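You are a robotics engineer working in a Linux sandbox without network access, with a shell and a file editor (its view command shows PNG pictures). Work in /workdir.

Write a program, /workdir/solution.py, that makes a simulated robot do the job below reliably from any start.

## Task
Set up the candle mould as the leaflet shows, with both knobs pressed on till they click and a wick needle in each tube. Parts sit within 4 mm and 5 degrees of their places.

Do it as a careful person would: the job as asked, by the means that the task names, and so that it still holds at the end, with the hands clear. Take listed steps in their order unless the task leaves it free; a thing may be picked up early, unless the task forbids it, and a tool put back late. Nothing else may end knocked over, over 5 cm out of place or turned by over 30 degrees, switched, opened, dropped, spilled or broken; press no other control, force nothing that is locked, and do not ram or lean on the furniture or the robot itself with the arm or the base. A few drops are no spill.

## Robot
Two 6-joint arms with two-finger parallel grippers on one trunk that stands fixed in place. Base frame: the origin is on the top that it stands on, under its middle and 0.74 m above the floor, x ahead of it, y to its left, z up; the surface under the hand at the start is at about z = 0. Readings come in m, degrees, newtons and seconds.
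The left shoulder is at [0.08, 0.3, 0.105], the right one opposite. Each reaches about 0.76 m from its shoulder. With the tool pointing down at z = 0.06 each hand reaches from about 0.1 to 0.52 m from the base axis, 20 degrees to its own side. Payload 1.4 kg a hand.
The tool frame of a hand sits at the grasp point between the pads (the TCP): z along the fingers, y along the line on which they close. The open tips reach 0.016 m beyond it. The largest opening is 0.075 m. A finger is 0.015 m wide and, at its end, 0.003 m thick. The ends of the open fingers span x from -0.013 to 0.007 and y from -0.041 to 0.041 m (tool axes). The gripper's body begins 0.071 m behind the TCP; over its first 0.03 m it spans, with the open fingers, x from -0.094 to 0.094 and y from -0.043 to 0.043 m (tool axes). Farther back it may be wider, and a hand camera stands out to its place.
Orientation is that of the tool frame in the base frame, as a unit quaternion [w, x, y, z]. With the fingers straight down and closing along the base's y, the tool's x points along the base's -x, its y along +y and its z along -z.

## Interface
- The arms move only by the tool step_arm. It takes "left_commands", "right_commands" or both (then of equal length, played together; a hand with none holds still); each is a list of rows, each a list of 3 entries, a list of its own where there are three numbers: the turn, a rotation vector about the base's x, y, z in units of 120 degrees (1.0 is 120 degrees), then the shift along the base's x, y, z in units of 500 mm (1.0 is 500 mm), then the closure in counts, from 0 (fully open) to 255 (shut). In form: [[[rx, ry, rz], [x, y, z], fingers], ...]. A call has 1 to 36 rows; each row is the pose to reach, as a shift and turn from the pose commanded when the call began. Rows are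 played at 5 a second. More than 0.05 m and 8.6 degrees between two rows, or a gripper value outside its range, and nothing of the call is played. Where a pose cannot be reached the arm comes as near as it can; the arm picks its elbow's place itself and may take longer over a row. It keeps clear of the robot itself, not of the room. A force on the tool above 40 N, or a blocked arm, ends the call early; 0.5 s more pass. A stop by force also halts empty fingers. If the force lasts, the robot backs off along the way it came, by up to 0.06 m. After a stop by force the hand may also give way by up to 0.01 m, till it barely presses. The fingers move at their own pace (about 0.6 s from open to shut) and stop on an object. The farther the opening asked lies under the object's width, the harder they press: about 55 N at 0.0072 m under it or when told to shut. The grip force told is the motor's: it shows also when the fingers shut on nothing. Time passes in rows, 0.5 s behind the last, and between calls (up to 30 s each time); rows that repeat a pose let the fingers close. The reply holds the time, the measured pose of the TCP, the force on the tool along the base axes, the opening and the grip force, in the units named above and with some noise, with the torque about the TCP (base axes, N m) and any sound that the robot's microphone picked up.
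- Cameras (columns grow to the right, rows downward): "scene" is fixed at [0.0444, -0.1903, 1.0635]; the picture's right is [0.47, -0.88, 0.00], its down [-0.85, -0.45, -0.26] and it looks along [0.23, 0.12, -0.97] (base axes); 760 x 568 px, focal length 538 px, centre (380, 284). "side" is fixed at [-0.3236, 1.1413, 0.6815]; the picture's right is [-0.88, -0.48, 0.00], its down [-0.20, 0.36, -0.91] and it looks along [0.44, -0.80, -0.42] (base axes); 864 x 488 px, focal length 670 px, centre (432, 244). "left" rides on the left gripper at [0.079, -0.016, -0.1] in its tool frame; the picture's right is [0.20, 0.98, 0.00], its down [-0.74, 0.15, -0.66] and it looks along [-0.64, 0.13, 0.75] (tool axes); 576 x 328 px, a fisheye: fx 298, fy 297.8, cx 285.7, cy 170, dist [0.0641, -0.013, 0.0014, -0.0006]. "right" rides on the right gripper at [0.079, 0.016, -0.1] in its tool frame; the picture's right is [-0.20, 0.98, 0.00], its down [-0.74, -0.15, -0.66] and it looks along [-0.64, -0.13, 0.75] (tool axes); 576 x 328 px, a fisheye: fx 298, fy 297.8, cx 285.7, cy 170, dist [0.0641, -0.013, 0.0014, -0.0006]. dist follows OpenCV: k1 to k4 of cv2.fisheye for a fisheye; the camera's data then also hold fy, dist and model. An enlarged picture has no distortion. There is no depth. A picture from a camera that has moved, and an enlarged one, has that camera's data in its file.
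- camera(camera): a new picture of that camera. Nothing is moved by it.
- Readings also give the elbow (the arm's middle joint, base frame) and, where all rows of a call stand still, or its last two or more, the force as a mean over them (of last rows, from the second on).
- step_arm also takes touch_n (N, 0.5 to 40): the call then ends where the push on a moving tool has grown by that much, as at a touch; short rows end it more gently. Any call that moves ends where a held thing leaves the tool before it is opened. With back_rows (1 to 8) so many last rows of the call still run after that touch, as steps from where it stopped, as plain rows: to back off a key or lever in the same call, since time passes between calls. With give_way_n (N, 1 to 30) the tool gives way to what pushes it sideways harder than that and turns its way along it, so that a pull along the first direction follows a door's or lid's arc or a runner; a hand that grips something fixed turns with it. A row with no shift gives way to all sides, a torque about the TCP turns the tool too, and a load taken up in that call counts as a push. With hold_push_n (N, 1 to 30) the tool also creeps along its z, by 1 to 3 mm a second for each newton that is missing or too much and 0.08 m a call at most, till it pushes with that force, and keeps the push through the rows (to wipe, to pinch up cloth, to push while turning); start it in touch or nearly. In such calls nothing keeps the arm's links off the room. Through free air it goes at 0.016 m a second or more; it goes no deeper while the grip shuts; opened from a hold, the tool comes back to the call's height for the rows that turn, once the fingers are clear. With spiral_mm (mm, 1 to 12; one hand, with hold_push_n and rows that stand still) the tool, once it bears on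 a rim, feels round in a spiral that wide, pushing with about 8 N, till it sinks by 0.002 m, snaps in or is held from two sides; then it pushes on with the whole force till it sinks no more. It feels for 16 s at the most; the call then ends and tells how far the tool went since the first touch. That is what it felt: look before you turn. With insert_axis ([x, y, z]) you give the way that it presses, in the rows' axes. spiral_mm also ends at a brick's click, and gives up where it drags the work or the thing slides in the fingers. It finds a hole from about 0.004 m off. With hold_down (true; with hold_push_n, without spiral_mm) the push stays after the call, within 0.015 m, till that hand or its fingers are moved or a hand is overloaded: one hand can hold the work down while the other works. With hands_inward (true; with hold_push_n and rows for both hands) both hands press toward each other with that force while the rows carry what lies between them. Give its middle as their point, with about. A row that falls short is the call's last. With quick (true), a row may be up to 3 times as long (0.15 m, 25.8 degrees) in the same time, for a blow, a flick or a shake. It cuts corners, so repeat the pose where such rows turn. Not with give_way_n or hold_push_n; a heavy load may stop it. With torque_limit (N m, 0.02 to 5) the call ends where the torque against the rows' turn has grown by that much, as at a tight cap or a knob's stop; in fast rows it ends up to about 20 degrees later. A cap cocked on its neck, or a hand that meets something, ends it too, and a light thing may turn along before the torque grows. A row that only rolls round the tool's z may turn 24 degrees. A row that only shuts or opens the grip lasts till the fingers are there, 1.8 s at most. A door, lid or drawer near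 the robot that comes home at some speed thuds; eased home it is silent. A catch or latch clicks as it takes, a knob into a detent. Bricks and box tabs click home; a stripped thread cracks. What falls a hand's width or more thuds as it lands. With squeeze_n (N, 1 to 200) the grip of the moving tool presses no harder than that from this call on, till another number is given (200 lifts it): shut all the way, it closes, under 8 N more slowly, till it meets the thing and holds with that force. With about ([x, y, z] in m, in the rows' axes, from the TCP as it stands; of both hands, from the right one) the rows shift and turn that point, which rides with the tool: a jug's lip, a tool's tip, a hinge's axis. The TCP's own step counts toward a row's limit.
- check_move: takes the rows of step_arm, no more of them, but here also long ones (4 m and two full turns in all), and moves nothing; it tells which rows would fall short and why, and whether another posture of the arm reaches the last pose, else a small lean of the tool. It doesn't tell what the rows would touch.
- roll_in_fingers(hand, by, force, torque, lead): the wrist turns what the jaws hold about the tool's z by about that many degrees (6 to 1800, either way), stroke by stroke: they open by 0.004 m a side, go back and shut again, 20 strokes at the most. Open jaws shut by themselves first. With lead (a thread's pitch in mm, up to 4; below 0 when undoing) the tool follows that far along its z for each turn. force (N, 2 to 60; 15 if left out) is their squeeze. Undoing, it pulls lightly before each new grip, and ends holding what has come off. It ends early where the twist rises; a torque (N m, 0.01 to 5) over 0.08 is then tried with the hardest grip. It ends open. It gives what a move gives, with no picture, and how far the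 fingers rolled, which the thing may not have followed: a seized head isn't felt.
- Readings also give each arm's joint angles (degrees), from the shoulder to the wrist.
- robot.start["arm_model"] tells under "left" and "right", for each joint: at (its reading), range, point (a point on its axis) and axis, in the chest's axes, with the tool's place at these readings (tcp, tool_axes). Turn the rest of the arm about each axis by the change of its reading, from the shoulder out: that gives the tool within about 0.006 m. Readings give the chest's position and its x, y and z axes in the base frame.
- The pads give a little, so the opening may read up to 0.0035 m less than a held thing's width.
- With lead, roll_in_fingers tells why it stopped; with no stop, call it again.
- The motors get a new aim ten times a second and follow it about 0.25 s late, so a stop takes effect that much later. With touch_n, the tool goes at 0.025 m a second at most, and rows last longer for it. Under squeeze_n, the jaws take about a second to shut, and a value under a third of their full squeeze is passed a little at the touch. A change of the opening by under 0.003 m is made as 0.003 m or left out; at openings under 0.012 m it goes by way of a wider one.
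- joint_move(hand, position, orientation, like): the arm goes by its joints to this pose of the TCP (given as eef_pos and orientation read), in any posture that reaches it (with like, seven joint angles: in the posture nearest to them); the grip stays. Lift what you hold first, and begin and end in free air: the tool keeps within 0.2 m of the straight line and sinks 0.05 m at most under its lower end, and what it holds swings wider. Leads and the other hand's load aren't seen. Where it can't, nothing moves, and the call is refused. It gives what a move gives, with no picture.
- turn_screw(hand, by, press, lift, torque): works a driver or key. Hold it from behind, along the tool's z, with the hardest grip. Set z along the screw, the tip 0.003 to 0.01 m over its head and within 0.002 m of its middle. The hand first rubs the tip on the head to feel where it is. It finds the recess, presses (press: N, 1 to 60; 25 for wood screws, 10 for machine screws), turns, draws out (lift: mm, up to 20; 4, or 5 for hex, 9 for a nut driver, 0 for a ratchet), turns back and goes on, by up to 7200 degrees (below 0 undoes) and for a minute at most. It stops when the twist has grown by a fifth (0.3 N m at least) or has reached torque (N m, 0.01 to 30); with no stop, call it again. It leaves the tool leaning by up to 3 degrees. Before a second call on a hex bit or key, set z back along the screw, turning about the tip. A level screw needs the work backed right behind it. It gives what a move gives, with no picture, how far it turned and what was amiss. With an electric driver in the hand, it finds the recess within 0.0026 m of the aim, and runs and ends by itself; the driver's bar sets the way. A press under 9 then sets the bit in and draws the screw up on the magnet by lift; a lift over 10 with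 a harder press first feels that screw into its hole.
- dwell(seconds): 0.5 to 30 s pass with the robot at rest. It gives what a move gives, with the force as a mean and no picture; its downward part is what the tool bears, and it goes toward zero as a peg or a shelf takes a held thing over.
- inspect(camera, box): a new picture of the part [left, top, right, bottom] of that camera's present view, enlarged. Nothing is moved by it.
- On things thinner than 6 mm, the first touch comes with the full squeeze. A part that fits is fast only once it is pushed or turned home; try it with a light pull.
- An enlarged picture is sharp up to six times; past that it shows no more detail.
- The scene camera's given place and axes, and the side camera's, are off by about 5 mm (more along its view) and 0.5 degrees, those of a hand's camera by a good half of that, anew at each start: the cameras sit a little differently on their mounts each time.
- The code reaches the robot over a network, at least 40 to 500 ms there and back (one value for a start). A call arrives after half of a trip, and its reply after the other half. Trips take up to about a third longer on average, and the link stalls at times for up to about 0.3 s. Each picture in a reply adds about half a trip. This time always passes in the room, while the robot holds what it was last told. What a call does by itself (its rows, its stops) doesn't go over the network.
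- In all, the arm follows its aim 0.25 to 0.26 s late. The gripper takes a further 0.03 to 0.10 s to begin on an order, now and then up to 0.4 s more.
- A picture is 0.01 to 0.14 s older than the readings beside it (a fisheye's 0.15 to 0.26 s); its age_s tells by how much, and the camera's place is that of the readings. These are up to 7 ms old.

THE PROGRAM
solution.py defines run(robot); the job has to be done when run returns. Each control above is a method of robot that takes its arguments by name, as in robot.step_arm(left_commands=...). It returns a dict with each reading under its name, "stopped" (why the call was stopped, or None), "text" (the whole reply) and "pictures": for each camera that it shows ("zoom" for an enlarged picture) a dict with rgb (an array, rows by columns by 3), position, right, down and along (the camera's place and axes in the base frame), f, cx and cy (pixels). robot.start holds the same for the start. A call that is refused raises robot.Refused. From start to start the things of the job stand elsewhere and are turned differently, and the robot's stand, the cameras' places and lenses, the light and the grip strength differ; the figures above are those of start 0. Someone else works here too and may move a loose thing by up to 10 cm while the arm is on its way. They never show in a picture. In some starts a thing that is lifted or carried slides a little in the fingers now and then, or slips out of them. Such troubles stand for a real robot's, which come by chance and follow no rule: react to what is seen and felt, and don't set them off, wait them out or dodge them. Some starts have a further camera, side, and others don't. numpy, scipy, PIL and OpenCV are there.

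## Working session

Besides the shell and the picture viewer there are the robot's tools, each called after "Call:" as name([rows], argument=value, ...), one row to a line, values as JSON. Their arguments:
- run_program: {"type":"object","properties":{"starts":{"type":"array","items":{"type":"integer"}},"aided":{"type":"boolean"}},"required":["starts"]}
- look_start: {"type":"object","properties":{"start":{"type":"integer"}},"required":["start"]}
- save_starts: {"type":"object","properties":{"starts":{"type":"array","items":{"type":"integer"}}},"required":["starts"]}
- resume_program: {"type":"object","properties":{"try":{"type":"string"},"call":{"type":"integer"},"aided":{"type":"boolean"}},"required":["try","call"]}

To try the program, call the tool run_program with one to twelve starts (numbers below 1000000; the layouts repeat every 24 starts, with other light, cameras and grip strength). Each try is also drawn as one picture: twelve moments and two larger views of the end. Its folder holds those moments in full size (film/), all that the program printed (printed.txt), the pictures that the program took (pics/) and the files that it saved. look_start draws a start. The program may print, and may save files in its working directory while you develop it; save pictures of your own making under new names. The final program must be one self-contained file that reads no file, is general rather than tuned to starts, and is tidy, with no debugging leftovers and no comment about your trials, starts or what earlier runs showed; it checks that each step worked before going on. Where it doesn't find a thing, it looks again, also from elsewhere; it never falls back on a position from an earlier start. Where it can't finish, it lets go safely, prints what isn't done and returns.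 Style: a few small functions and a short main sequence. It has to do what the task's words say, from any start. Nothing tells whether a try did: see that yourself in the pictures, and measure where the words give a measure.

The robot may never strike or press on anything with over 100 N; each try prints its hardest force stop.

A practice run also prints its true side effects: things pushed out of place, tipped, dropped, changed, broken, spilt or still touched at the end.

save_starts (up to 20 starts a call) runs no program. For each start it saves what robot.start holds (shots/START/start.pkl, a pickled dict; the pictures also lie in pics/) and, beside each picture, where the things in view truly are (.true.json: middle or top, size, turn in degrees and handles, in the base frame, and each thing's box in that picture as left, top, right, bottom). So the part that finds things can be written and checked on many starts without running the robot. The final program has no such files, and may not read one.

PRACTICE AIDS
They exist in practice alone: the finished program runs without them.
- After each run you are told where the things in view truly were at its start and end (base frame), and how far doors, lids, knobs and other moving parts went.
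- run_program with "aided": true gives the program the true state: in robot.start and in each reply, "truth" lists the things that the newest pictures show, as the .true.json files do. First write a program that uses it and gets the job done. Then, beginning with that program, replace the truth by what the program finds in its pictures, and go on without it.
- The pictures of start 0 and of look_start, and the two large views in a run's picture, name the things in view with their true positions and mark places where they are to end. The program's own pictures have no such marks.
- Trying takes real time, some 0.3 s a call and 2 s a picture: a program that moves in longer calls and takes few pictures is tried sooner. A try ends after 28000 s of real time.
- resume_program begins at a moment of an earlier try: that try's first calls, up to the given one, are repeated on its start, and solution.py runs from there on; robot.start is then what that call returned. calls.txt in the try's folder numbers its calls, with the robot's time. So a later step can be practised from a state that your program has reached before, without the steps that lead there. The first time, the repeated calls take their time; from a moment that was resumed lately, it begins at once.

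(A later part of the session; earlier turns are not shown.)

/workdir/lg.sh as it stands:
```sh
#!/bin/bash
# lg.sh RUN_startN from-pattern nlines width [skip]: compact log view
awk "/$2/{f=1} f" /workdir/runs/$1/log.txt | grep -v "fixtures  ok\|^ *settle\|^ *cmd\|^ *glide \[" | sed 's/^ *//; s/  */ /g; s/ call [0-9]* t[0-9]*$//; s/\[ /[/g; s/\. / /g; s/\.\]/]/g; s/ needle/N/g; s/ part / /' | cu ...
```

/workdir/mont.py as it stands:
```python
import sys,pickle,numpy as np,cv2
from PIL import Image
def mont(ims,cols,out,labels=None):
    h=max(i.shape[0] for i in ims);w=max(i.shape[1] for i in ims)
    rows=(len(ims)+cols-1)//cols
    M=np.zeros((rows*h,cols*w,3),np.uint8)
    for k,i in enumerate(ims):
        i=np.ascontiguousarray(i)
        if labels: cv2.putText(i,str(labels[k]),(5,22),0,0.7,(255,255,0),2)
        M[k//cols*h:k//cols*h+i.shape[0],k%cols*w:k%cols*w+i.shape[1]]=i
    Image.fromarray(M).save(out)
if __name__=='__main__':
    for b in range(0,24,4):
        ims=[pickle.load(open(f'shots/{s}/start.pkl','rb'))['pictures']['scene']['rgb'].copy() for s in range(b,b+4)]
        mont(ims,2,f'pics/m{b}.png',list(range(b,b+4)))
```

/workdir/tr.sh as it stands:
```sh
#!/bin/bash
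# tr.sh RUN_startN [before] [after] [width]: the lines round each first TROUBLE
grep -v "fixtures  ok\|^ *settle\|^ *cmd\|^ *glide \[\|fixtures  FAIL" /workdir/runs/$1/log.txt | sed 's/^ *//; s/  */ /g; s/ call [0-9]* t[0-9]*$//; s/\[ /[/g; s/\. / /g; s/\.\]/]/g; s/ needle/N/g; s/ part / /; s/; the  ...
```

```bash
cd /workdir && cat src/i_job.py; cat hooks.py
```

```text
# ---------------------------------------------------------------- handling a part

def best_opening(world, arm, part, tool, spare):
    """The opening, of those that leave so much to spare round the part, that keeps the most room on both sides."""
    width, frames = GRIPS[part.name].width, shift(z=np.arange(0, LIFT, 10)) @ tool
    return width + max(spare, key=lambda more: min(more / 2, clearance(
        world.things(arm, part), frames, hand_balls(arm.side, width + more), 15, -1e3).min()))


def grips(arm, part):
    return GRIPS[part.name].least_gap < arm.gap < GRIPS[part.name].width + 2


def sight(world, part, move):
    """Comes down over the part, looking where it truly lies till it lies still. Gives the pose for the grip."""
    arm, relative = move.arm, inverse(move.start.frame) @ move.tool
    holds = Holds([], move.start, world.things(part, *world.arms))
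    travel_to(world, arm, shift(z=LIFT) @ move.tool)
    part.expect_resting(part.frame())
    for height in [LIFT] + 8 * [22]:
        before = part.thing()
        arm.glide(shift(z=height) @ before.frame @ relative, 20)
        if not world.confirm(arm, part):
            world.give_up(part)
            world.glance(arm)
            raise Trouble(f'the {part.name} is not where it was')
        planned, now = holds.rate(arm, np.array([move.tool, part.frame() @ relative]))
        if now > planned + 6 or part.offset(move.start)[1] > 15:
            raise Trouble(f'the {part.name} does not lie as planned')
        if height < LIFT and part.offset(before)[0] < 1.5:
            break
        if height < LIFT:
            part.expect_resting(part.frame())
    return part.frame() @ relative


def take(world, part, move):
    """Grips the part."""
    arm = move.arm
    arm.set_fingers(best_opening(world, arm, part, move.tool, (6, 8, 11, 14, 18, 24)))
    tool = sight(world, part, move)
    try:
        arm.settle(shift(z=22) @ tool, 1.5, 3)
        if arm.glide(tool, 6, strain=12):
            arm.settle(tool, 1, 2)
        elif arm.miss(tool) > 4.5:
            raise Trouble(f'the fingers did not get round the {part.name}')
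        arm.set_fingers(0)
        if not grips(arm, part):
            raise Trouble(f'the fingers missed the {part.name}')
    except Trouble:
        arm.failures.append(tool)
        raise
    off = (inverse(arm.tool()) @ tool)[:3, 3]
    part.expect_in_hand(shift(off[0], 0, off[2]) @ inverse(move.grip), arm)


def line_up(world, part, goal, height, within):
    """Brings the held part to a pose, with its points of that height so near, looking again after each correction."""
    arm, ends = part.hand, np.array([[0, PEG_Y, 0], [0, -PEG_Y, 0]] if part.name == 'plate' else [height * Z])
    tool = goal @ inverse(part.own_frame())
    if not arm.glide(tool, 10, strain=14) and arm.miss(tool) > 4:
        raise Trouble(f'the {part.name} is held up')
    for _ in range(5):
        world.check_load(part)
        tool, points = goal @ inverse(part.own_frame()), apply(part.own_frame(), ends)
        if arm.miss(tool, points) < within:
            return
        arm.settle(tool, 0.8 * within, 5, points)


def slide_down(arm, seat, slack):
    """Lets the tool down to the height of its seat, and tells whether it got that near. If not, it wiggles."""
    for push in (7, 12, 12):
        arm.rise(seat - push - arm.tool()[2, 3], 4, 0, 12)
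        if arm.tool()[2, 3] < seat + slack:
            return True
        angles = np.arange(13) * np.pi / 3
        arm.follow(arm.solve(shift(4 * np.cos(angles), 4 * np.sin(angles), -7) @ arm.tool())[0], 0)
    return False


def press(arm):
    """Pushes straight down, harder and harder, till something clicks; without a click, it tries a light pull."""
    rest, arm.sounds = arm.aim, ''
    for depth in range(5, 100, 5):
        arm.command(joints_for(arm.side, shift(z=-depth) @ links(arm.side, rest)[6])[0][None])
        clicked = 'snap' in arm.sounds or 'click' in arm.sounds
        if clicked or length(arm.force) > 34:
            break
    arm.command(steps_between(arm.side, arm.aim, rest, 15))
    loose, arm.sounds = not clicked and arm.rise(10, 4, 0.7, 16), ''
    if loose:
        raise Trouble('the knob did not click')


def lower(world, part, goal, gates):
    """Lines the held part up at each of the heights over its goal, and lets it down there."""
    arm = part.hand
    world.check_load(part)
    for gate in gates:
        line_up(world, part, shift(z=gate) @ goal, gates[0] - gate, 1 if gate == gates[-1] else 2)
    tool = goal @ inverse(part.own_frame())
    arm.glide(shift(z=gates[-1] - 12 if gates else 4) @ tool, 2.5 if gates else 10, 0.5, 12)
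    if not slide_down(arm, tool[2, 3], 6 if part.name == 'knob' else 4):
        raise Trouble(f'the {part.name} did not go down')


def release(world, part, frame, slot):
    """Lets go of the part, which should now rest at that pose, and takes the hand up."""
    arm = part.hand
    part.expect_resting(frame)
    part.slot = slot
    arm.set_fingers(best_opening(world, arm, part, arm.tool(), (8, 11, 14)))
    arm.rise(22, 8)
    arm.rise(LIFT - 22, 20)


def let_go(world, arm):
    """Lowers what the hand still holds till it rests on something, opens the hand and takes it up."""
    if part := world.load(arm):
        if grips(arm, part):
            arm.rise(-arm.tool()[2, 3], 8, 0, 12)
            part.expect_resting(part.frame())
        else:
            part.lose()
    if not arm.opening:
        arm.set_fingers(arm.gap + 12)
    arm.rise(np.clip(200 - arm.tool()[2, 3], 0, 40), 8)


def put(world, part, target):
    """Carries the held part to the target, lets go there and looks how it has come to rest."""
    arm, slot = part.hand, target if target in world.slots else None
    world.check_load(part)
    holds = Holds([arm], target, world.things(part, *world.arms), held=inverse(part.own_frame()))
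    if holds.cheapest > 2 * TOO_DEAR:
        raise Trouble(f'the {part.name} cannot be set down as it is held')
    tool = holds.tools[0, 0]
    goal, fast = tool @ part.own_frame(), slot and part.name == 'knob'
    travel_to(world, arm, shift(z=holds.rise) @ tool)
    try:
        lower(world, part, goal, GATES[part.name] if slot else [])
        if fast:
            press(arm)
    except Trouble:
        arm.failures.append(tool)
        if not arm.rise(max(tool[2, 3] + holds.rise - arm.tool()[2, 3], 0), 6, 0.7, 20):
            let_go(world, arm)
        raise
    release(world, part, goal, slot)
    if not fast and not world.confirm(arm, part):
        raise Trouble(f'the {part.name} is not seen where it was put')
    if slot and not part.sits_in(slot):
        part.slot = None
        raise Trouble(f'the {part.name} does not sit right')


def spot_aside(world, part):
    """A free place on the table where the part can be set down as it is held."""
    things = world.things(part, *world.arms) + world.slots
    options = [Holds([part.hand], spot, things, held=inverse(part.own_frame())) for spot in free_spots(part.name, things)]
    if not options:
        raise Trouble('there is no free place')
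    return min(options, key=lambda holds: holds.cheapest).thing


def carry(world, part, move):
    """Makes one move. A knob that is on its peg is only pressed; a part that does not go in is set aside."""
    arm, target = move.arm, move.target
    park(world, [other for other in world.arms if other is not arm])
    take(world, part, move)
    world.tried.append(target)
    if part.name == 'knob' and target in world.slots and part.sits_in(target):
        press(arm)
        return release(world, part, target.frame, target)
    if not arm.rise(move.rise):
        arm.failures.append(move.tool)
        raise Trouble(f'the {part.name} does not come free')
    for attempt in range(5):
        try:
            return put(world, part, target if attempt < 3 else spot_aside(world, part))
        except Trouble as trouble:
            if not part.hand or not grips(arm, part) or attempt == 4:
                raise
            print(trouble)


# ---------------------------------------------------------------- the job

PATIENCE = 10  # so many moves and troubles in a row may pass without one more part coming home


def move_aside(world, part):
    things = world.things(part, *world.arms)
    take_holds = Holds(world.arms, part.thing(), things)
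    slot = next(slot for slot in world.open_slots() if slot.name == part.name)
    return detour(take_holds, Holds(world.arms, slot, world.fixtures + world.leaflet + world.stand), things + world.slots)


def move_home(world, parts, slot):
    """The part that is easiest to take to the slot, and the move that takes it there or first to a better place."""
    options = []
    for part in parts:
        things = world.things(part, *world.arms)
        options.append((Holds(world.arms, part.thing(), things), Holds(world.arms, slot, things), part))
    take_holds, put_holds, part = min(options, key=lambda pair: min(Move(*pair[:2]).cost, pair[0].cheapest + 2 * DEAR))
    move = Move(take_holds, put_holds)
    if move.cost > take_holds.cheapest + put_holds.cheapest + DEAR:
        other = detour(take_holds, put_holds, take_holds.things + world.slots)
        if other and other.cost + 2 < move.cost:
            return part, other
    return part, move


def distance(part, thing):
    return clearance([thing], part.frame(), part.model.balls(), 150, -1e3)


def shut_in(world, part, slot):
    """Whether the part lies in the slot's way or would be much harder to take once the slot is filled."""
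    if part.name == slot.name or distance(part, slot) > 100:
        return False
    things = world.things(part, *world.arms)
    now, later = (Holds(world.arms, part.thing(), others).cheapest for others in (things, things + [slot]))
    return now < TOO_DEAR and (distance(part, slot) < 5 or later > now + DEAR)


def next_move(world, slot):
    """The part to move next so as to fill the slot, and its move."""
    if not world.loose(slot.name):
        search_by_hand(world, slot.name)
    for part in world.loose():
        if shut_in(world, part, slot) and (move := move_aside(world, part)):
            return part, move
    parts = world.loose(slot.name)
    wanted, move = move_home(world, [part for part in parts if distance(part, slot) < 0] or parts, slot)
    if move.cost < 2 * TOO_DEAR:
        return wanted, move
    for part in sorted(world.loose(), key=lambda part: distance(part, wanted.thing())):
        if part is not wanted and distance(part, wanted.thing()) < 60 and (move := move_aside(world, part)):
            return part, move
    for part in parts:
        world.give_up(part)
    raise Trouble(f'there is no way to hold the {slot.name}')


def recover(world):
    """Frees the hands and finds out how things stand."""
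    for arm in world.arms:
        let_go(world, arm)
    look_round(world)


def heed_pops(world):
    """After a pop, no knob counts as fast."""
    for arm in world.arms:
        for part in world.parts:
            if part.name == 'knob' and 'pop' in arm.sounds:
                part.slot = None
        arm.sounds = ''


def assemble(world):
    """Fills the slots in their order. It looks round after each trouble and at the end."""
    troubled, patience, fewest = False, PATIENCE, len(STEPS)
    while patience:
        try:
            heed_pops(world)
            if troubled or not world.open_slots():
                recover(world)
            if not world.open_slots():
                return
            troubled = False
            carry(world, *next_move(world, world.open_slots()[0]))
        except Trouble as trouble:
            print(trouble)
            troubled = True
        patience = PATIENCE if len(world.open_slots()) < fewest else patience - 1
        fewest = min(fewest, len(world.open_slots()))


def run(robot):
    world = World(robot)
    try:
        prepare(world)
        assemble(world)
    except Trouble as trouble:
        print(trouble)
    for arm in world.arms:
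        with suppress(Trouble):
            let_go(world, arm)
        with suppress(Trouble):
            park(world, [arm])
    missing = [slot.name for slot in world.open_slots()] if world.slots else KIT
    print('Not in place: ' + ', '.join(missing) if missing else 'The candle mould is set up.')


# ======================= development hooks
import time as _time, traceback as _tb, os as _os
from PIL import Image as _Image
np.set_printoptions(precision=1, suppress=True, linewidth=220)
_S = dict(n=0, truth={}, world=None, t0=_time.time(), depth=0, last=None)
_KIND = {'rack plate': 'plate', 'black knob': 'knob', 'thick mould tube': 'thick tube', 'slim mould tube': 'slim tube', 'red wick needle': 'red needle', 'blue wick needle': 'blue needle'}
_LOG = open('log.txt', 'w')
def _log(*a): print('  ' * _S['depth'] + ' '.join(str(x) for x in a), file=_LOG, flush=True)
class _Robot:
    def __init__(s, r): s.r = r; s.start = r.start; s.Refused = r.Refused; s.calls = 0
    def __getattr__(s, k):
        def f(**kw):
            o = getattr(s.r, k)(**kw); s.calls += 1
            if o.get('truth'): _watch(o['truth']); _S['last'] = o['truth']
            if _S.get('tape') is not None: _S['tape'].append(_packed(o))
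            extra = [l for l in o['text'].split('\n') if any(w in l for w in ('reach', 'sound', 'heard', 'click', 'thud', 'spiral', 'push'))]
            if 'hold_push_n' in kw: _log(o['text'], list(o))
            if o.get('stopped') or extra: _log('!! call', s.calls, k, o.get('stopped'), extra)
            return o
        return f
def _packed(o):
    return dict(o, pictures={k: dict(p, rgb=cv2.imencode('.png', p['rgb'])[1]) for k, p in o.get('pictures', {}).items()})
def _watch(T):
    w = _S['world']; busy = {p.name for p in w.parts if p.hand} if w else set()
    for t in T:
        key = t.get('id', t['name']); c = np.array(t['centre']) * 1000; olds = _S['truth'].setdefault(t['name'], [])
        if olds and _KIND.get(t['name']) not in busy and min(length(c - o) for o in olds) > 1.9 and len(olds) >= (2 if t['name'] in _KIND and 'plate' not in t['name'] else 1):
            _log('** new place', t['name'], c, 'tilt', t.get('tilt'), 'nearest old %.0f' % min(length(c - o) for o in olds))
        if not olds or min(length(c - o) for o in olds) > 1.9: olds.append(c)
def _state(w):
    return dict(mean=w.belief.mean, spread=w.belief.spread, origin=w.origin, leaflet=[t.frame for t in w.leaflet], shift=_S.get('shift'),
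                tried=[w.slots.index(s) for s in w.tried if s in w.slots], misses=[(t.name, t.frame) for t in w.misses],
                arms=[{k: getattr(a, k) for k in ('joints', 'lead', 'drag', 'opening', 'gap', 'aim', 'failures')} for a in w.arms],
                parts=[dict({k: getattr(p, k, None) for k in ('known', 'rest', 'room', 'pivot')}, slot=p.slot and w.slots.index(p.slot), hand=p.hand and w.arms.index(p.hand)) for p in w.parts])
def _taped(name):
    f = getattr(World, name)
    def g(w, *a):
        import pickle
        d = dict(name=name, state=_state(w), n=_S['n'] + 1, args=[('part', w.parts.index(x)) if isinstance(x, Part) else ('arm', w.arms.index(x)) if isinstance(x, Arm) else ('', x) for x in a])
        _S['tape'] = []
        try: return f(w, *a)
        finally: pickle.dump(dict(d, tape=_S['tape']), open('d%03d.pkl' % d['n'], 'wb')); _S['tape'] = None
    setattr(World, name, g)
for _n in ('confirm', 'check_load', 'scene_picture'): _taped(_n)
def _true_err(part):
    T = _S['last']
    if not T or 'shift' not in _S: return ''
    m = apply(_S['shift'], part.thing().middle); c = [t for t in T if _KIND.get(t['name']) == part.name]
    if not c: return ''
    t = min(c, key=lambda t: length(np.array(t['centre']) * 1000 - m))
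    return 'err %s true %s yaw %s tilt %s' % (m - np.array(t['centre']) * 1000, apply(inverse(_S['shift'] @ _S['world'].origin), np.array(t['centre']) * 1000), t['yaw'], t['tilt'])
def _say(a):
    if isinstance(a, Part): return a.name + str(apply(inverse(_S['world'].origin), a.thing().middle).round()) if a.known else a.name
    if isinstance(a, Arm): return a.name
    if isinstance(a, Thing): return 'to' + str(apply(inverse(_S['world'].origin), a.middle).round())
    if isinstance(a, Move): return 'move(%s cost %.1f lean %.0f at %s)' % (a.arm.name, a.cost, np.degrees(np.arctan2(-a.grip[:2, 2].sum(), -a.grip[2, 2])), a.grip[:3, 3]) + _say(a.target)
    if isinstance(a, (str, int, float)): return '%.4g' % a if isinstance(a, float) else str(a)
    return ''
def _trace(name, owner=None):
    f = getattr(owner, name) if owner else globals()[name]
    def g(*a, **k):
        _log('>', name, *[_say(x) for x in a], 'call', _S['robot'].calls, 't%.0f' % (_time.time() - _S['t0'])); _S['depth'] += 1
        try:
            r = f(*a, **k)
            if isinstance(r, Move): _log('=', _say(r))
            elif r is not None and name in ('press', 'slide_down'): _log('=', r, 'z %.1f' % a[0].tool()[2, 3])
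            return r
        except Trouble as e: _log('TROUBLE', e); raise
        finally: _S['depth'] -= 1
    setattr(owner, name, g) if owner else globals().__setitem__(name, g)
for _n in TRACE if 'TRACE' in globals() else ('calibrate', 'take', 'put', 'move_home', 'move_aside', 'detour', 'line_up', 'lower', 'slide_down', 'let_go', 'press', 'release', 'look_round', 'search_by_hand', 'spot_aside', 'carry'):
    if _n in globals(): _trace(_n)
_trace('survey', World)
_Fit = Fit
class Fit(_Fit):
    def __init__(s, *a, **k): _Fit.__init__(s, *a, **k); _S['fit'] = s
def _draw(view, fit):
    im = view.__dict__.setdefault('_im', view.rgb.copy())
    if '_n' not in view.__dict__: _S['n'] += 1; view._n = _S['n']
    if hasattr(fit, 'found') and len(fit.found) == len(fit.edges.points):
        for p, ok in zip(fit.edges.view.project(fit.edges.points), fit.found):
            cv2.circle(im, tuple(np.round(p * 16).astype(int).tolist()), 13, (0, 255, 0) if ok else (255, 0, 255), -1, cv2.LINE_AA, 4)
    _Image.fromarray(im).save('v%03d.jpg' % view._n, quality=88)
    return view._n
def _seen(name):
    f = getattr(World, name)
    def g(w, *a, **k):
        view = next(x for x in a if isinstance(x, View)); part = a[0] if isinstance(a[0], Part) else None
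        before = [x.tool() for x in w.arms]; p0 = part.frame() if part else None
        r = f(w, *a, **k); fit = _S['fit']; n = _draw(view, fit)
        d = max((twist_between(b, x.tool()) for b, x in zip(before, w.arms)), key=length)
        if part: d = twist_between(p0 @ pose(part.model.middle), part.frame() @ pose(part.model.middle))
        _log('v%d' % n, name[4:], part.name if part else '', 'ok' if r else 'FAIL', 'q%.2f' % fit.quality, 'len%.0f' % fit.seen, 'moved', d[:3], np.degrees(d[3:]), _true_err(part) if part else '')
        return r
    setattr(World, name, g)
for _n in ('see_fixtures', 'see_part', 'see_fingers'): _seen(_n)
_ff = World.find_fixtures
def _find_fixtures(w, view):
    _ff(w, view); _S['world'] = w; T = _S['robot'].start.get('truth')
    if T and w.fixtures:
        sl = np.mean([t['centre'] for t in _S['last'] if t['name'].startswith('slim')], 0) * 1000
        _S['shift'] = shift(sl[0] + 21, sl[1] - 260, 0) @ inverse(w.origin)
World.find_fixtures = _find_fixtures
_glide = Arm.glide
def _g(a, goal, *x, **k):
    s = twist_between(a.tool(), goal); r = _glide(a, goal, *x, **k); d = twist_between(goal, a.tool())
    _log('glide' if r else 'glide held', s[:3], 'off', d[:3], np.degrees(d[3:]), 'F', a.force, 'gap %.1f' % a.gap, 'lead %.1f' % abs(a.lead).max(), 'call', _S['robot'].calls); return r
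Arm.glide = _g
_settle = Arm.settle
def _s(a, goal, within, tries, *x):
    c = _S['robot'].calls; m = a.miss(goal, *x); _settle(a, goal, within, tries, *x)
    _log('settle %.1f -> %.1f in %d' % (m, a.miss(goal, *x), _S['robot'].calls - c))
Arm.settle = _s
_cmd = Arm.command
def _c(a, aims, **k):
    r = _cmd(a, aims, **k)
    if _tb.extract_stack()[-2].name not in ('follow', 'press'):
        _log('cmd', _tb.extract_stack()[-2].name, 'lag', (links(a.side, a.joints)[6] - links(a.side, a.aim)[6])[:3, 3], 'z %.1f' % a.tool()[2, 3], 'F', a.force, 'gap %.1f' % a.gap, 'call', _S['robot'].calls)
    return r
Arm.command = _c
_run = run
def run(robot):
    _S['robot'] = _Robot(robot)
    try: _run(_S['robot'])
    except Exception: _log(_tb.format_exc()); print(_tb.format_exc()[-400:])
    _log('end t%.0f' % (_time.time() - _S['t0']))
_rv = World.review
def _r(w, view):
    k = [p for p in w.parts if p.known]; r = _rv(w, view)
    if [p for p in k if not p.known]: _log('lost', [p.name for p in k if not p.known])
    if r and w.leaflet: _log('leaflet gone')
    return r
World.review = _r
_BLIND = open('/workdir/blind.txt').read().split(',') if _os.path.exists('/workdir/blind.txt') else []
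_seek = World.seek
def _sk(w, part, search, cameras):
    if not (search.view.size[0] > 1000 and part.name in _BLIND): _seek(w, part, search, cameras)
World.seek = _sk
_trace('glance', World)
```

```bash
cd /workdir && rm blind.txt; ls runs/027_start58 | head -20; ./tr.sh 027_start58 8 3 170 | head -90
```

```text
calls.txt
d001.pkl
d002.pkl
d011.pkl
d012.pkl
d013.pkl
d014.pkl
d015.pkl
d016.pkl
d017.pkl
d019.pkl
d020.pkl
d021.pkl
d022.pkl
d023.pkl
d027.pkl
d028.pkl
d029.pkl
d030.pkl
d031.pkl
> release slim tube[0 -67 70] to[0 -69 69]
v71 slim tube ok q0.69 len223 moved [0.1 -0.6 0.8] [-1.1 -0.3 -0 ] err [-1 -0.6 0.9] true [1 -69 69] yaw -149.0 tilt 0
> move_home to[0 24 97]
> carry redN[188 -63 11] move(left cost 2.3 lean 60 at [10.5 0 104.8])to[0 24 97]
> take redN[188 -63 11] move(left cost 2.3 lean 60 at [10.5 0 104.8])to[0 24 97]
v72 redN FAIL q0.17 len326 moved [0 0 0] [0 0 0] err [-14.4 19 -34.2] true [202 -82 45] yaw 53.0 tilt 139
> glance left
v73 redN ok q0.72 len425 moved [-0.5 0.2 0.9] [-0.1 -1.6 0.2] err [-0.9 -0.4 -1.3] true [202 -82 45] yaw 53.0 tilt 139
TROUBLE the redN is not where it was
> let_go left
> let_go right
> look_round
--
> move_home to[0 24 97]
> carry redN[-252 -53 11] move(left cost 2.7 lean 50 at [9.7 0 106.5])to[0 24 97]
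> take redN[-252 -53 11] move(left cost 2.7 lean 50 at [9.7 0 106.5])to[0 24 97]
v75 redN ok q0.86 len484 moved [0.3 0.7 -0.3] [-0.2 0.3 0.6] err [-1.5 1.6 -0.4] true [-250 -54 11] yaw 115.0 tilt 80
v76 redN ok q0.88 len475 moved [-0.2 -0.3 -0.2] [-0 0.1 -0 ] err [-1.7 1.2 -0.6] true [-250 -54 11] yaw 115.0 tilt 80
> put redN[-252 -54 65] to[0 24 97]
v77 redN ok q0.91 len425 moved [0.1 -1.3 0.1] [-0.5 0.6 1.6] err [-2.4 1.1 -0.7] true [-249 -56 66] yaw 117.0 tilt 81
!! call 611 step_arm stopped in row 13 (left hand): the held thing left the tool
TROUBLE the left arm stopped in row 13 (left hand): the held thing left the tool
> let_go left
** new place red wickN [33 124 11] tilt 80 nearest old 20
> let_go right
--
> move_home to[0 24 97]
> carry redN[-163 -226 10] move(right cost 2.0 lean 80 at [11.2 0 100.9])to[0 24 97]
> take redN[-163 -226 10] move(right cost 2.0 lean 80 at [11.2 0 100.9])to[0 24 97]
v85 redN ok q0.88 len534 moved [-0.6 0.6 -0 ] [0.1 0 0 ] err [-0.6 0.4 -0.8] true [-163 -226 11] yaw 22.0 tilt 80
v86 redN ok q0.91 len518 moved [-0.1 0 0.3] [0.2 0.1 -0 ] err [-0.6 0.4 -0.5] true [-163 -226 11] yaw 22.0 tilt 80
> put redN[-165 -226 65] to[0 24 97]
v87 redN ok q0.96 len442 moved [0.7 0.7 -0.6] [0.3 -0.1 0.7] err [-1 1.3 -0.9] true [-163 -227 65] yaw 22.0 tilt 80
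!! call 701 step_arm stopped in row 13 (right hand): the held thing left the tool
TROUBLE the right arm stopped in row 13 (right hand): the held thing left the tool
> let_go left
> let_go right
> look_round
--
** new place red wickN [330 224 97] tilt 0 nearest old 2
v100 redN ok q0.88 len313 moved [0.4 -0.5 -0.2] [0.2 0.3 -0 ] err [-0.6 -0.6 -0.2] true [1 24 97] yaw 24.0 tilt 0
> search_by_hand redN
> glance left
> glance right
> glance left
> glance right
> glance left
TROUBLE no redN is found
> let_go left
> let_go right
> look_round
--
> search_by_hand redN
> glance left
> glance right
> glance left
> glance right
> glance left
> glance right
> glance left
TROUBLE no redN is found
> let_go left
> let_go right
> look_round
--
> glance right
> glance left
> glance right
> glance left
> glance right
> glance left
> glance right
> glance left
TROUBLE no redN is found
> let_go left
> let_go right
> look_round
--
> glance right
> glance left
> glance right
> glance left
> glance right
> glance left
> glance right
> glance left
TROUBLE no redN is found
> let_go left
> let_go right
> look_round
```

```bash
cd /workdir && ./tr.sh 027_start61 10 4 170 | head -110
```

```text
> press left
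!! call 157 step_arm None ['heard: snap']
> release knob[1 107 102] to[0 108 102]
> move_home to[0 -108 102]
> carry knob[-123 -300 14] move(left cost 0.5 lean 10 at [3.4 0 28.5])to[0 -108 102]
> take knob[-123 -300 14] move(left cost 0.5 lean 10 at [3.4 0 28.5])to[0 -108 102]
** new place black knob [196 -89 13] tilt 83 nearest old 72
v24 knob FAIL q0.01 len180 moved [0 0 0] [0 0 0] err [-41.5 -61.7 1.3] true [-82 -238 13] yaw -34.0 tilt 90
> glance left
v25 redN ok q0.80 len427 moved [-0 -0.4 -0.3] [0 0 -0] err [-0.4 -2 -0.5] true [-33 -387 11] yaw -119.0 tilt 80
TROUBLE the knob is not where it was
> let_go left
> let_go right
> look_round
> survey
--
> line_up knob[-3 -105 160] 0 1
v40 knob ok q0.56 len262 moved [-0.2 0.3 -1 ] [-0 0.4 -0 ] err [1.2 2.6 2.1] true [0 -110 118] yaw -63.0 tilt 2
v41 knob ok q0.54 len261 moved [-0.2 0.3 -0.9] [-0.1 0.4 -0 ] err [1.9 2.6 1.8] true [-1 -111 117] yaw -63.0 tilt 1
v42 knob ok q0.52 len263 moved [-0 -0.3 -0.6] [-0.2 0.2 -0 ] err [1.6 2.5 2 ] true [-2 -111 117] yaw -63.0 tilt 2
glide held [0.4 0.5 -11.1] off [-0 0.8 6.5] [0.6 -0.6 0.1] F [1.7 1 -0.3] gap 24.4 lead 0.7 call 290
> slide_down right 104.8 6
glide held [0 0 -19.5] off [1.2 0.4 12.1] [0.3 -0.2 -0.1] F [5.2 8.1 -3.7] gap 24.4 lead 0.7 call 296
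= True z 109.9
> press right
!! call 306 step_arm stopped in row 1 (right hand): the force on the tool passed its limit at 41 N (the readings are from after the stop)
TROUBLE the right arm stopped in row 1 (right hand): the force on the tool passed its limit at 41 N (the readings are from after the stop)
> put knob[0 -105 158] to[0 -108 102]
v43 knob ok q0.69 len261 moved [-0.3 -0.6 -0.8] [-0.9 0.5 -0 ] err [0.8 2.3 2.3] true [-1 -108 155] yaw -61.0 tilt 7
> lower knob[1 -110 160]
v44 knob ok q0.65 len274 moved [-0.2 -0.1 -0.6] [-0.4 1.3 0 ] err [2.4 0.2 2.4] true [-1 -110 158] yaw -103.0 tilt 2
> line_up knob[1 -110 160] 0 1
v45 knob ok q0.65 len265 moved [-0.2 -0.1 -0.5] [-0.4 1.1 -0 ] err [2.4 0.6 1.8] true [-3 -108 118] yaw -103.0 tilt 2
glide held [0.6 -0.5 -11.9] off [0.5 2.7 8.1] [1.4 -0.5 -0.1] F [-0.2 -0.8 -1.3] gap 24.4 lead 0.9 call 333
> slide_down right 104.6 6
glide held [0 0 -21.1] off [0.2 0.7 21.2] [1 -0.2 -0.1] F [-0.2 2 -1.5] gap 24.4 lead 0.9 call 338
glide held [0 0 -25.7] off [-1.1 -0.1 26.5] [0.9 -0.3 -0.2] F [0.2 1 -1.2] gap 24.4 lead 0.9 call 344
glide held [0 0 -26.1] off [-1.5 4.3 15.7] [1.3 -0.3 0.7] F [0.3 2.1 -1.1] gap 24.4 lead 0.9 call 353
= True z 108.3
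> press right
TROUBLE the knob did not click
> put knob[1 -97 158] to[0 -108 102]
v46 knob ok q0.66 len267 moved [-0.4 -0.1 -0.4] [-0.5 1.2 0.2] err [2.5 0.3 2.8] true [-2 -97 155] yaw -102.0 tilt 7
> lower knob[-1 -107 160]
v47 knob ok q0.66 len275 moved [-0.4 -0.6 -0.6] [-0.9 1 0 ] err [1.9 1.7 2.5] true [-3 -109 157] yaw -82.0 tilt 2
> line_up knob[-1 -107 160] 0 1
v48 knob ok q0.61 len255 moved [-0.1 -0.3 -0.1] [-1 0.9 -0 ] err [2.7 1.9 2.2] true [-2 -109 116] yaw -82.0 tilt 3
v49 knob ok q0.60 len262 moved [-0.3 -0.2 -0.5] [-0.9 0.9 0 ] err [1.8 1.6 2.1] true [-2 -110 117] yaw -82.0 tilt 2
glide held [0.2 0.4 -11.2] off [0.1 -0.9 9.3] [0.6 -0.2 -0.2] F [-0.3 1 -0.6] gap 24.4 lead 2.2 call 398
> slide_down right 104.6 6
glide held [0 0 -22.3] off [2 2.8 11.3] [0.4 -0.3 -0.3] F [4.6 5.8 -3.1] gap 24.4 lead 2.2 call 405
= True z 108.9
> press right
TROUBLE the knob did not click
> spot_aside knob[2 -107 157]
> put knob[2 -107 157] to[137 -403 13]
v50 knob ok q0.62 len267 moved [-0.4 0 -0.8] [-0.2 0.5 0 ] err [1.5 1.3 1.7] true [1 -108 155] yaw -82.0 tilt 3
> lower knob[133 -400 76]
--
> put knob[137 -399 65] to[0 -108 102]
v55 knob ok q0.65 len208 moved [0 -0.3 0 ] [0.1 0.1 -0 ] err [-1.2 -0.4 -1.5] true [138 -399 66] yaw -123.0 tilt 90
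> lower knob[1 -107 163]
v56 knob ok q0.60 len262 moved [0.3 -0.3 -1.1] [-0.9 0.4 -0 ] err [0.5 2.4 1.4] true [1 -110 161] yaw -58.0 tilt 1
> line_up knob[2 -108 162] 0 1
v57 knob ok q0.62 len264 moved [0.1 -0.2 -0.9] [-0.9 0.3 -0 ] err [-0.1 2.8 0.6] true [1 -111 119] yaw -57.0 tilt 1
> slide_down right 111.3 6
glide held [0 0 -15.7] off [-1 1.2 9.5] [0.8 -0.2 0.5] F [-0.4 -1.1 0.2] gap 24.6 lead 1.8 call 495
= True z 113.8
> press right
TROUBLE the knob did not click
> put knob[-1 -106 157] to[0 -108 102]
v58 knob ok q0.64 len275 moved [0.1 -1.8 1.9] [-1.9 0.5 -0 ] err [0.4 3.8 1.5] true [-1 -111 158] yaw -64.0 tilt 1
> lower knob[1 -110 160]
v59 knob ok q0.64 len274 moved [-1.8 -0.5 1.4] [-0.2 1.9 0 ] err [2.7 0 1.9] true [-2 -109 157] yaw -137.0 tilt 1
```

```bash
cd /workdir && ./lg.sh 027_start61 "TROUBLE the knob is not where" 150 170 | tail -n +5 | cut -c1-170; cat vw.py
```

```text
> look_round
> survey
> survey
> search_by_hand knob
> glance left
v28 knob ok q0.65 len145 moved [0.2 0.2 0.1] [-0.8 -0.2 -0 ] err [481.3 137.4 -87 ] true [1 108 102] yaw 149.0 tilt 0
> move_home to[0 -108 102]
> let_go left
> let_go right
> look_round
> survey
> survey
> search_by_hand knob
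> glance right
v31 redN ok q0.83 len546 moved [-0.3 0.1 0.5] [-0.5 0.4 -0.4] err [-1.5 -0.1 0.3] true [217 -324 11] yaw 146.0 tilt 80
> glance right
> glance left
> glance right
> glance left
v35 knob ok q0.75 len225 moved [-0.1 -0.2 -0.5] [-0.1 0.1 0.2] err [-0.8 -0.6 -1.2] true [-82 -238 13] yaw -34.0 tilt 90
> move_home to[0 -108 102]
> carry knob[-83 -239 12] move(right cost 4.4 lean 70 at [8.2 0 21.9])to[0 -108 102]
> take knob[-83 -239 12] move(right cost 4.4 lean 70 at [8.2 0 21.9])to[0 -108 102]
v36 knob ok q0.59 len248 moved [0 0.3 0.3] [-0.1 -0 0.7] err [-0.8 -0.3 -0.9] true [-82 -238 13] yaw -34.0 tilt 90
v37 knob ok q0.67 len273 moved [0.1 0.2 -0.8] [-0.1 0 0.2] err [-0.6 -0.2 -1.7] true [-82 -238 13] yaw -34.0 tilt 90
> put knob[-83 -238 65] to[0 -108 102]
v38 knob ok q0.51 len236 moved [0 -0.5 0.6] [-0.5 0.3 0.2] err [-0.3 0 -1.7] true [-82 -238 68] yaw -33.0 tilt 90
v38 knob ok q0.74 len233 moved [0 -0 -0] [-0.1 0.1 -0.1] err [0.4 0.7 -2 ] true [-82 -238 68] yaw -33.0 tilt 90
> lower knob[-2 -105 161]
v39 knob ok q0.60 len269 moved [-0.3 0.1 -1.1] [0.1 0.3 0 ] err [0.7 1.6 2.6] true [-4 -107 157] yaw -63.0 tilt 2
> line_up knob[-3 -105 160] 0 1
v40 knob ok q0.56 len262 moved [-0.2 0.3 -1 ] [-0 0.4 -0 ] err [1.2 2.6 2.1] true [0 -110 118] yaw -63.0 tilt 2
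v41 knob ok q0.54 len261 moved [-0.2 0.3 -0.9] [-0.1 0.4 -0 ] err [1.9 2.6 1.8] true [-1 -111 117] yaw -63.0 tilt 1
v42 knob ok q0.52 len263 moved [-0 -0.3 -0.6] [-0.2 0.2 -0 ] err [1.6 2.5 2 ] true [-2 -111 117] yaw -63.0 tilt 2
glide held [0.4 0.5 -11.1] off [-0 0.8 6.5] [0.6 -0.6 0.1] F [1.7 1 -0.3] gap 24.4 lead 0.7 call 290
> slide_down right 104.8 6
glide held [0 0 -19.5] off [1.2 0.4 12.1] [0.3 -0.2 -0.1] F [5.2 8.1 -3.7] gap 24.4 lead 0.7 call 296
= True z 109.9
> press right
!! call 306 step_arm stopped in row 1 (right hand): the force on the tool passed its limit at 41 N (the readings are from after the stop); the commanded pose is now the m
TROUBLE the right arm stopped in row 1 (right hand): the force on the tool passed its limit at 41 N (the readings are from after the stop); the commanded pose is now the 
TROUBLE the right arm stopped in row 1 (right hand): the force on the tool passed its limit at 41 N (the readings are from after the stop); the commanded pose is now the 
> put knob[0 -105 158] to[0 -108 102]
v43 knob ok q0.69 len261 moved [-0.3 -0.6 -0.8] [-0.9 0.5 -0 ] err [0.8 2.3 2.3] true [-1 -108 155] yaw -61.0 tilt 7
> lower knob[1 -110 160]
v44 knob ok q0.65 len274 moved [-0.2 -0.1 -0.6] [-0.4 1.3 0 ] err [2.4 0.2 2.4] true [-1 -110 158] yaw -103.0 tilt 2
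> line_up knob[1 -110 160] 0 1
v45 knob ok q0.65 len265 moved [-0.2 -0.1 -0.5] [-0.4 1.1 -0 ] err [2.4 0.6 1.8] true [-3 -108 118] yaw -103.0 tilt 2
glide held [0.6 -0.5 -11.9] off [0.5 2.7 8.1] [1.4 -0.5 -0.1] F [-0.2 -0.8 -1.3] gap 24.4 lead 0.9 call 333
> slide_down right 104.6 6
glide held [0 0 -21.1] off [0.2 0.7 21.2] [1 -0.2 -0.1] F [-0.2 2 -1.5] gap 24.4 lead 0.9 call 338
glide held [0 0 -25.7] off [-1.1 -0.1 26.5] [0.9 -0.3 -0.2] F [0.2 1 -1.2] gap 24.4 lead 0.9 call 344
glide held [0 0 -26.1] off [-1.5 4.3 15.7] [1.3 -0.3 0.7] F [0.3 2.1 -1.1] gap 24.4 lead 0.9 call 353
= True z 108.3
> press right
TROUBLE the knob did not click
TROUBLE the knob did not click
> put knob[1 -97 158] to[0 -108 102]
v46 knob ok q0.66 len267 moved [-0.4 -0.1 -0.4] [-0.5 1.2 0.2] err [2.5 0.3 2.8] true [-2 -97 155] yaw -102.0 tilt 7
> lower knob[-1 -107 160]
v47 knob ok q0.66 len275 moved [-0.4 -0.6 -0.6] [-0.9 1 0 ] err [1.9 1.7 2.5] true [-3 -109 157] yaw -82.0 tilt 2
> line_up knob[-1 -107 160] 0 1
v48 knob ok q0.61 len255 moved [-0.1 -0.3 -0.1] [-1 0.9 -0 ] err [2.7 1.9 2.2] true [-2 -109 116] yaw -82.0 tilt 3
v49 knob ok q0.60 len262 moved [-0.3 -0.2 -0.5] [-0.9 0.9 0 ] err [1.8 1.6 2.1] true [-2 -110 117] yaw -82.0 tilt 2
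glide held [0.2 0.4 -11.2] off [0.1 -0.9 9.3] [0.6 -0.2 -0.2] F [-0.3 1 -0.6] gap 24.4 lead 2.2 call 398
> slide_down right 104.6 6
glide held [0 0 -22.3] off [2 2.8 11.3] [0.4 -0.3 -0.3] F [4.6 5.8 -3.1] gap 24.4 lead 2.2 call 405
= True z 108.9
> press right
TROUBLE the knob did not click
TROUBLE the knob did not click
> spot_aside knob[2 -107 157]
> put knob[2 -107 157] to[137 -403 13]
v50 knob ok q0.62 len267 moved [-0.4 0 -0.8] [-0.2 0.5 0 ] err [1.5 1.3 1.7] true [1 -108 155] yaw -82.0 tilt 3
> lower knob[133 -400 76]
v51 fixtures FAIL q0.21 len234 moved [0 0 0] [0 0 0] 
v51 knob ok q0.71 len236 moved [0.3 0.4 0.2] [0.2 0.2 -0.2] err [0.5 -1.6 -2.1] true [133 -399 78] yaw -124.0 tilt 89
> slide_down right 21.19 6
glide held [0 0 -10.4] off [0.9 0.8 4.5] [0.1 -0.1 0 ] F [1 0.7 2.7] gap 24.4 lead 1.2 call 440
= True z 18.7
> release knob[139 -403 10]
v52 fixtures FAIL q0.23 len203 moved [0 0 0] [0 0 0] 
v52 knob ok q0.76 len315 moved [1 0.3 -1.1] [-0.1 -0.2 0.4] err [-0.3 -1.2 -1.2] true [138 -401 13] yaw -123.0 tilt 90
> move_home to[0 -108 102]
> carry knob[138 -402 12] move(right cost 11.3 lean 70 at [11 0 22.9])to[0 -108 102]
> take knob[138 -402 12] move(right cost 11.3 lean 70 at [11 0 22.9])to[0 -108 102]
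v53 knob ok q0.72 len244 moved [-0.5 1.1 -0.6] [-0.1 -0.2 -0.2] err [-0.8 -0.1 -1.8] true [138 -401 13] yaw -123.0 tilt 90
v54 knob ok q0.75 len281 moved [-0.1 -0 -0.5] [0.3 0.5 0.2] err [-1 0 -2.4] true [138 -401 13] yaw -123.0 tilt 90
> put knob[137 -399 65] to[0 -108 102]
v55 knob ok q0.65 len208 moved [0 -0.3 0 ] [0.1 0.1 -0 ] err [-1.2 -0.4 -1.5] true [138 -399 66] yaw -123.0 tilt 90
> lower knob[1 -107 163]
v56 knob ok q0.60 len262 moved [0.3 -0.3 -1.1] [-0.9 0.4 -0 ] err [0.5 2.4 1.4] true [1 -110 161] yaw -58.0 tilt 1
> line_up knob[2 -108 162] 0 1
v57 knob ok q0.62 len264 moved [0.1 -0.2 -0.9] [-0.9 0.3 -0 ] err [-0.1 2.8 0.6] true [1 -111 119] yaw -57.0 tilt 1
> slide_down right 111.3 6
glide held [0 0 -15.7] off [-1 1.2 9.5] [0.8 -0.2 0.5] F [-0.4 -1.1 0.2] gap 24.6 lead 1.8 call 495
= True z 113.8
> press right
TROUBLE the knob did not click
TROUBLE the knob did not click
> put knob[-1 -106 157] to[0 -108 102]
v58 knob ok q0.64 len275 moved [0.1 -1.8 1.9] [-1.9 0.5 -0 ] err [0.4 3.8 1.5] true [-1 -111 158] yaw -64.0 tilt 1
> lower knob[1 -110 160]
v59 knob ok q0.64 len274 moved [-1.8 -0.5 1.4] [-0.2 1.9 0 ] err [2.7 0 1.9] true [-2 -109 157] yaw -137.0 tilt 1
> line_up knob[1 -109 159] 0 1
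v60 knob ok q0.66 len274 moved [-1.7 -0.4 1.8] [-0.1 1.9 0 ] err [1.8 -0.3 1.1] true [-2 -107 118] yaw -137.0 tilt 1
> slide_down right 108.5 6
glide held [0 0 -13.3] off [-0.2 -0.1 10.2] [0.3 -0.5 -0.3] F [2.8 0.4 1.1] gap 24.4 lead 2.6 call 546
= True z 111.7
> press right
!! call 556 step_arm None ['heard: snap']
> release knob[3 -107 103] to[0 -108 102]
> move_home to[0 24 69]
> carry thick tube[-103 310 16] move(left cost 1.1 lean 70 at [8.2 0 102.9])to[0 24 69]
> take thick tube[-103 310 16] move(left cost 1.1 lean 70 at [8.2 0 102.9])to[0 24 69]
v61 thick tube ok q0.86 len383 moved [1.1 -7.1 1.4] [-1 -0.3 1.2] err [-0.5 0.3 1.4] true [-101 303 16] yaw -165.0 tilt 90
v62 thick tube ok q0.85 len350 moved [-0.1 -0.1 0 ] [0.4 0.1 -0 ] err [-0.5 0.3 1.4] true [-101 303 16] yaw -165.0 tilt 90
> put thick tube[-102 303 71] to[0 24 69]
v63 thick tube ok q0.77 len252 moved [-0.3 0.4 -1.1] [1 0.3 0.3] err [-0.5 0.5 1.1] true [-102 303 70] yaw -165.0 tilt 90
> lower thick tube[-4 31 152]
v64 thick tube ok q0.88 len249 moved [-0.2 -0.1 -0 ] [-0.3 -0.1 0 ] err [0.6 0.6 0.4] true [-6 29 150] yaw 87.0 tilt 3
> line_up thick tube[-5 30 150] 0 2
v65 thick tube ok q0.92 len249 moved [0.2 -0.1 0.1] [-0.4 -0.3 -0 ] err [-0 -0.2 0.5] true [-1 26 149] yaw 88.0 tilt 0
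v66 thick tube ok q0.90 len249 moved [-0.2 -0.1 0 ] [-0.4 -0.2 -0 ] err [0.3 -0 0.6] true [-1 24 151] yaw 88.0 tilt 1
> line_up thick tube[-1 24 152] 24 1
v67 thick tube ok q0.87 len225 moved [-0.6 0.1 -0.1] [-0.4 0.3 0 ] err [0.5 -0.2 0.9] true [-1 24 127] yaw 88.0 tilt 1
> slide_down left 112.7 4
glide held [0 0 -53.8] off [2.5 0.1 7.3] [-0.5 -1.1 0.5] F [1.6 1.4 -2.7] gap 30.5 lead 1.7 call 625
= True z 113.1
> release thick tube[3 23 70] to[0 24 69]
v68 thick tube ok q0.90 len197 moved [-0 0.1 0.2] [-0.2 2.3 0 ] err [-1 0.1 0.3] true [1 24 69] yaw 89.0 tilt 0
> move_home to[0 -24 69]
> carry thick tube[-58 172 15] move(left cost 34.4 lean 80 at [12.2 0 109.1])to[0 -24 69]
> take thick tube[-58 172 15] move(left cost 34.4 lean 80 at [12.2 0 109.1])to[0 -24 69]
v69 thick tube ok q0.97 len348 moved [1 -0.3 0.8] [0 0.2 -1.9] err [-0.8 0.4 1.2] true [-56 171 15] yaw 91.0 tilt 90
v70 thick tube ok q0.98 len309 moved [0.1 -0 -0 ] [0 -0.4 -0 ] err [-0.7 0.4 1.2] true [-56 171 15] yaw 91.0 tilt 90
** new place thick mould tube [223 318 15] tilt 90 nearest old 3
> put thick tube[-56 171 71] to[0 -24 69]
v71 thick tube ok q0.83 len236 moved [0.1 0.1 -0.9] [0 -0.4 0.2] err [-0.4 0.4 0.7] true [-55 170 69] yaw 92.0 tilt 90
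> lower thick tube[-3 -15 152]
v72 thick tube ok q0.90 len241 moved [3.1 0.1 1.2] [-0.2 -2.2 -0.1] err [0.6 1.1 0.1] true [-1 -16 152] yaw 96.0 tilt 3
> line_up thick tube[-0 -15 152] 0 2
v73 thick tube ok q0.85 len238 moved [2.8 -0.1 1.1] [-0.3 -2.1 -0 ] err [-0 0.5 -0 ] true [-1 -22 148] yaw 96.0 tilt 0
v74 thick tube ok q0.89 len238 moved [2.9 -0.1 0.9] [-0.3 -2.1 -0 ] err [-0.4 0.4 0.2] true [1 -25 149] yaw 96.0 tilt 0
> line_up thick tube[1 -25 149] 24 1
v75 thick tube ok q0.89 len236 moved [2.7 0.1 1.2] [-0.3 -2 0 ] err [-0.6 0.5 -0 ] true [0 -25 130] yaw 96.0 tilt 0
import sys,glob,numpy as np
from PIL import Image
from mont import mont
d=glob.glob('/workdir/runs/%s*'%sys.argv[1])[0];n=sys.argv[2:]
mont([np.array(Image.open('%s/v%03d.jpg'%(d,int(k)))) for k in n],min(len(n),3 if len(n)!=4 else 2),'/workdir/pics/v.png',n)
```

```bash
cd /workdir && python vw.py 027_start61 40 42 45 48 57 60; grep -n "call 29[0-9]\|call 30[0-9]" runs/027_start61/log.txt | head -20; sed -n 290,310p runs/027_start61/calls.txt | cut -c1-220
```

```text
191:      glide held [  0.4   0.5 -11.1] off [-0.   0.8  6.5] [ 0.6 -0.6  0.1] F [ 1.7  1.  -0.3] gap 24.4 lead 0.7 call 290
192:      > slide_down right 104.8 6 call 290 t352
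193:        glide held [  0.    0.  -19.5] off [ 1.2  0.4 12.1] [ 0.3 -0.2 -0.1] F [ 5.2  8.1 -3.7] gap 24.4 lead 0.7 call 296
195:    > press right call 296 t355
196:      !! call 306 step_arm stopped in row 1 (right hand): the force on the tool passed its limit at 41 N (the readings are from after the stop); the commanded pose is now the measured one []
290 584.2 s step_arm
291 585.1 s step_arm
292 586.0 s step_arm
293 586.9 s step_arm
294 587.8 s step_arm
295 588.7 s step_arm
296 589.6 s step_arm
297 590.4 s step_arm
298 591.3 s step_arm
299 592.2 s step_arm
300 593.1 s step_arm
301 594.2 s step_arm
302 595.1 s step_arm
303 596.0 s step_arm
304 596.9 s step_arm
305 597.8 s step_arm
306 599.0 s step_arm
307 599.9 s step_arm
308 600.9 s step_arm
309 601.8 s step_arm
310 602.7 s step_arm
```

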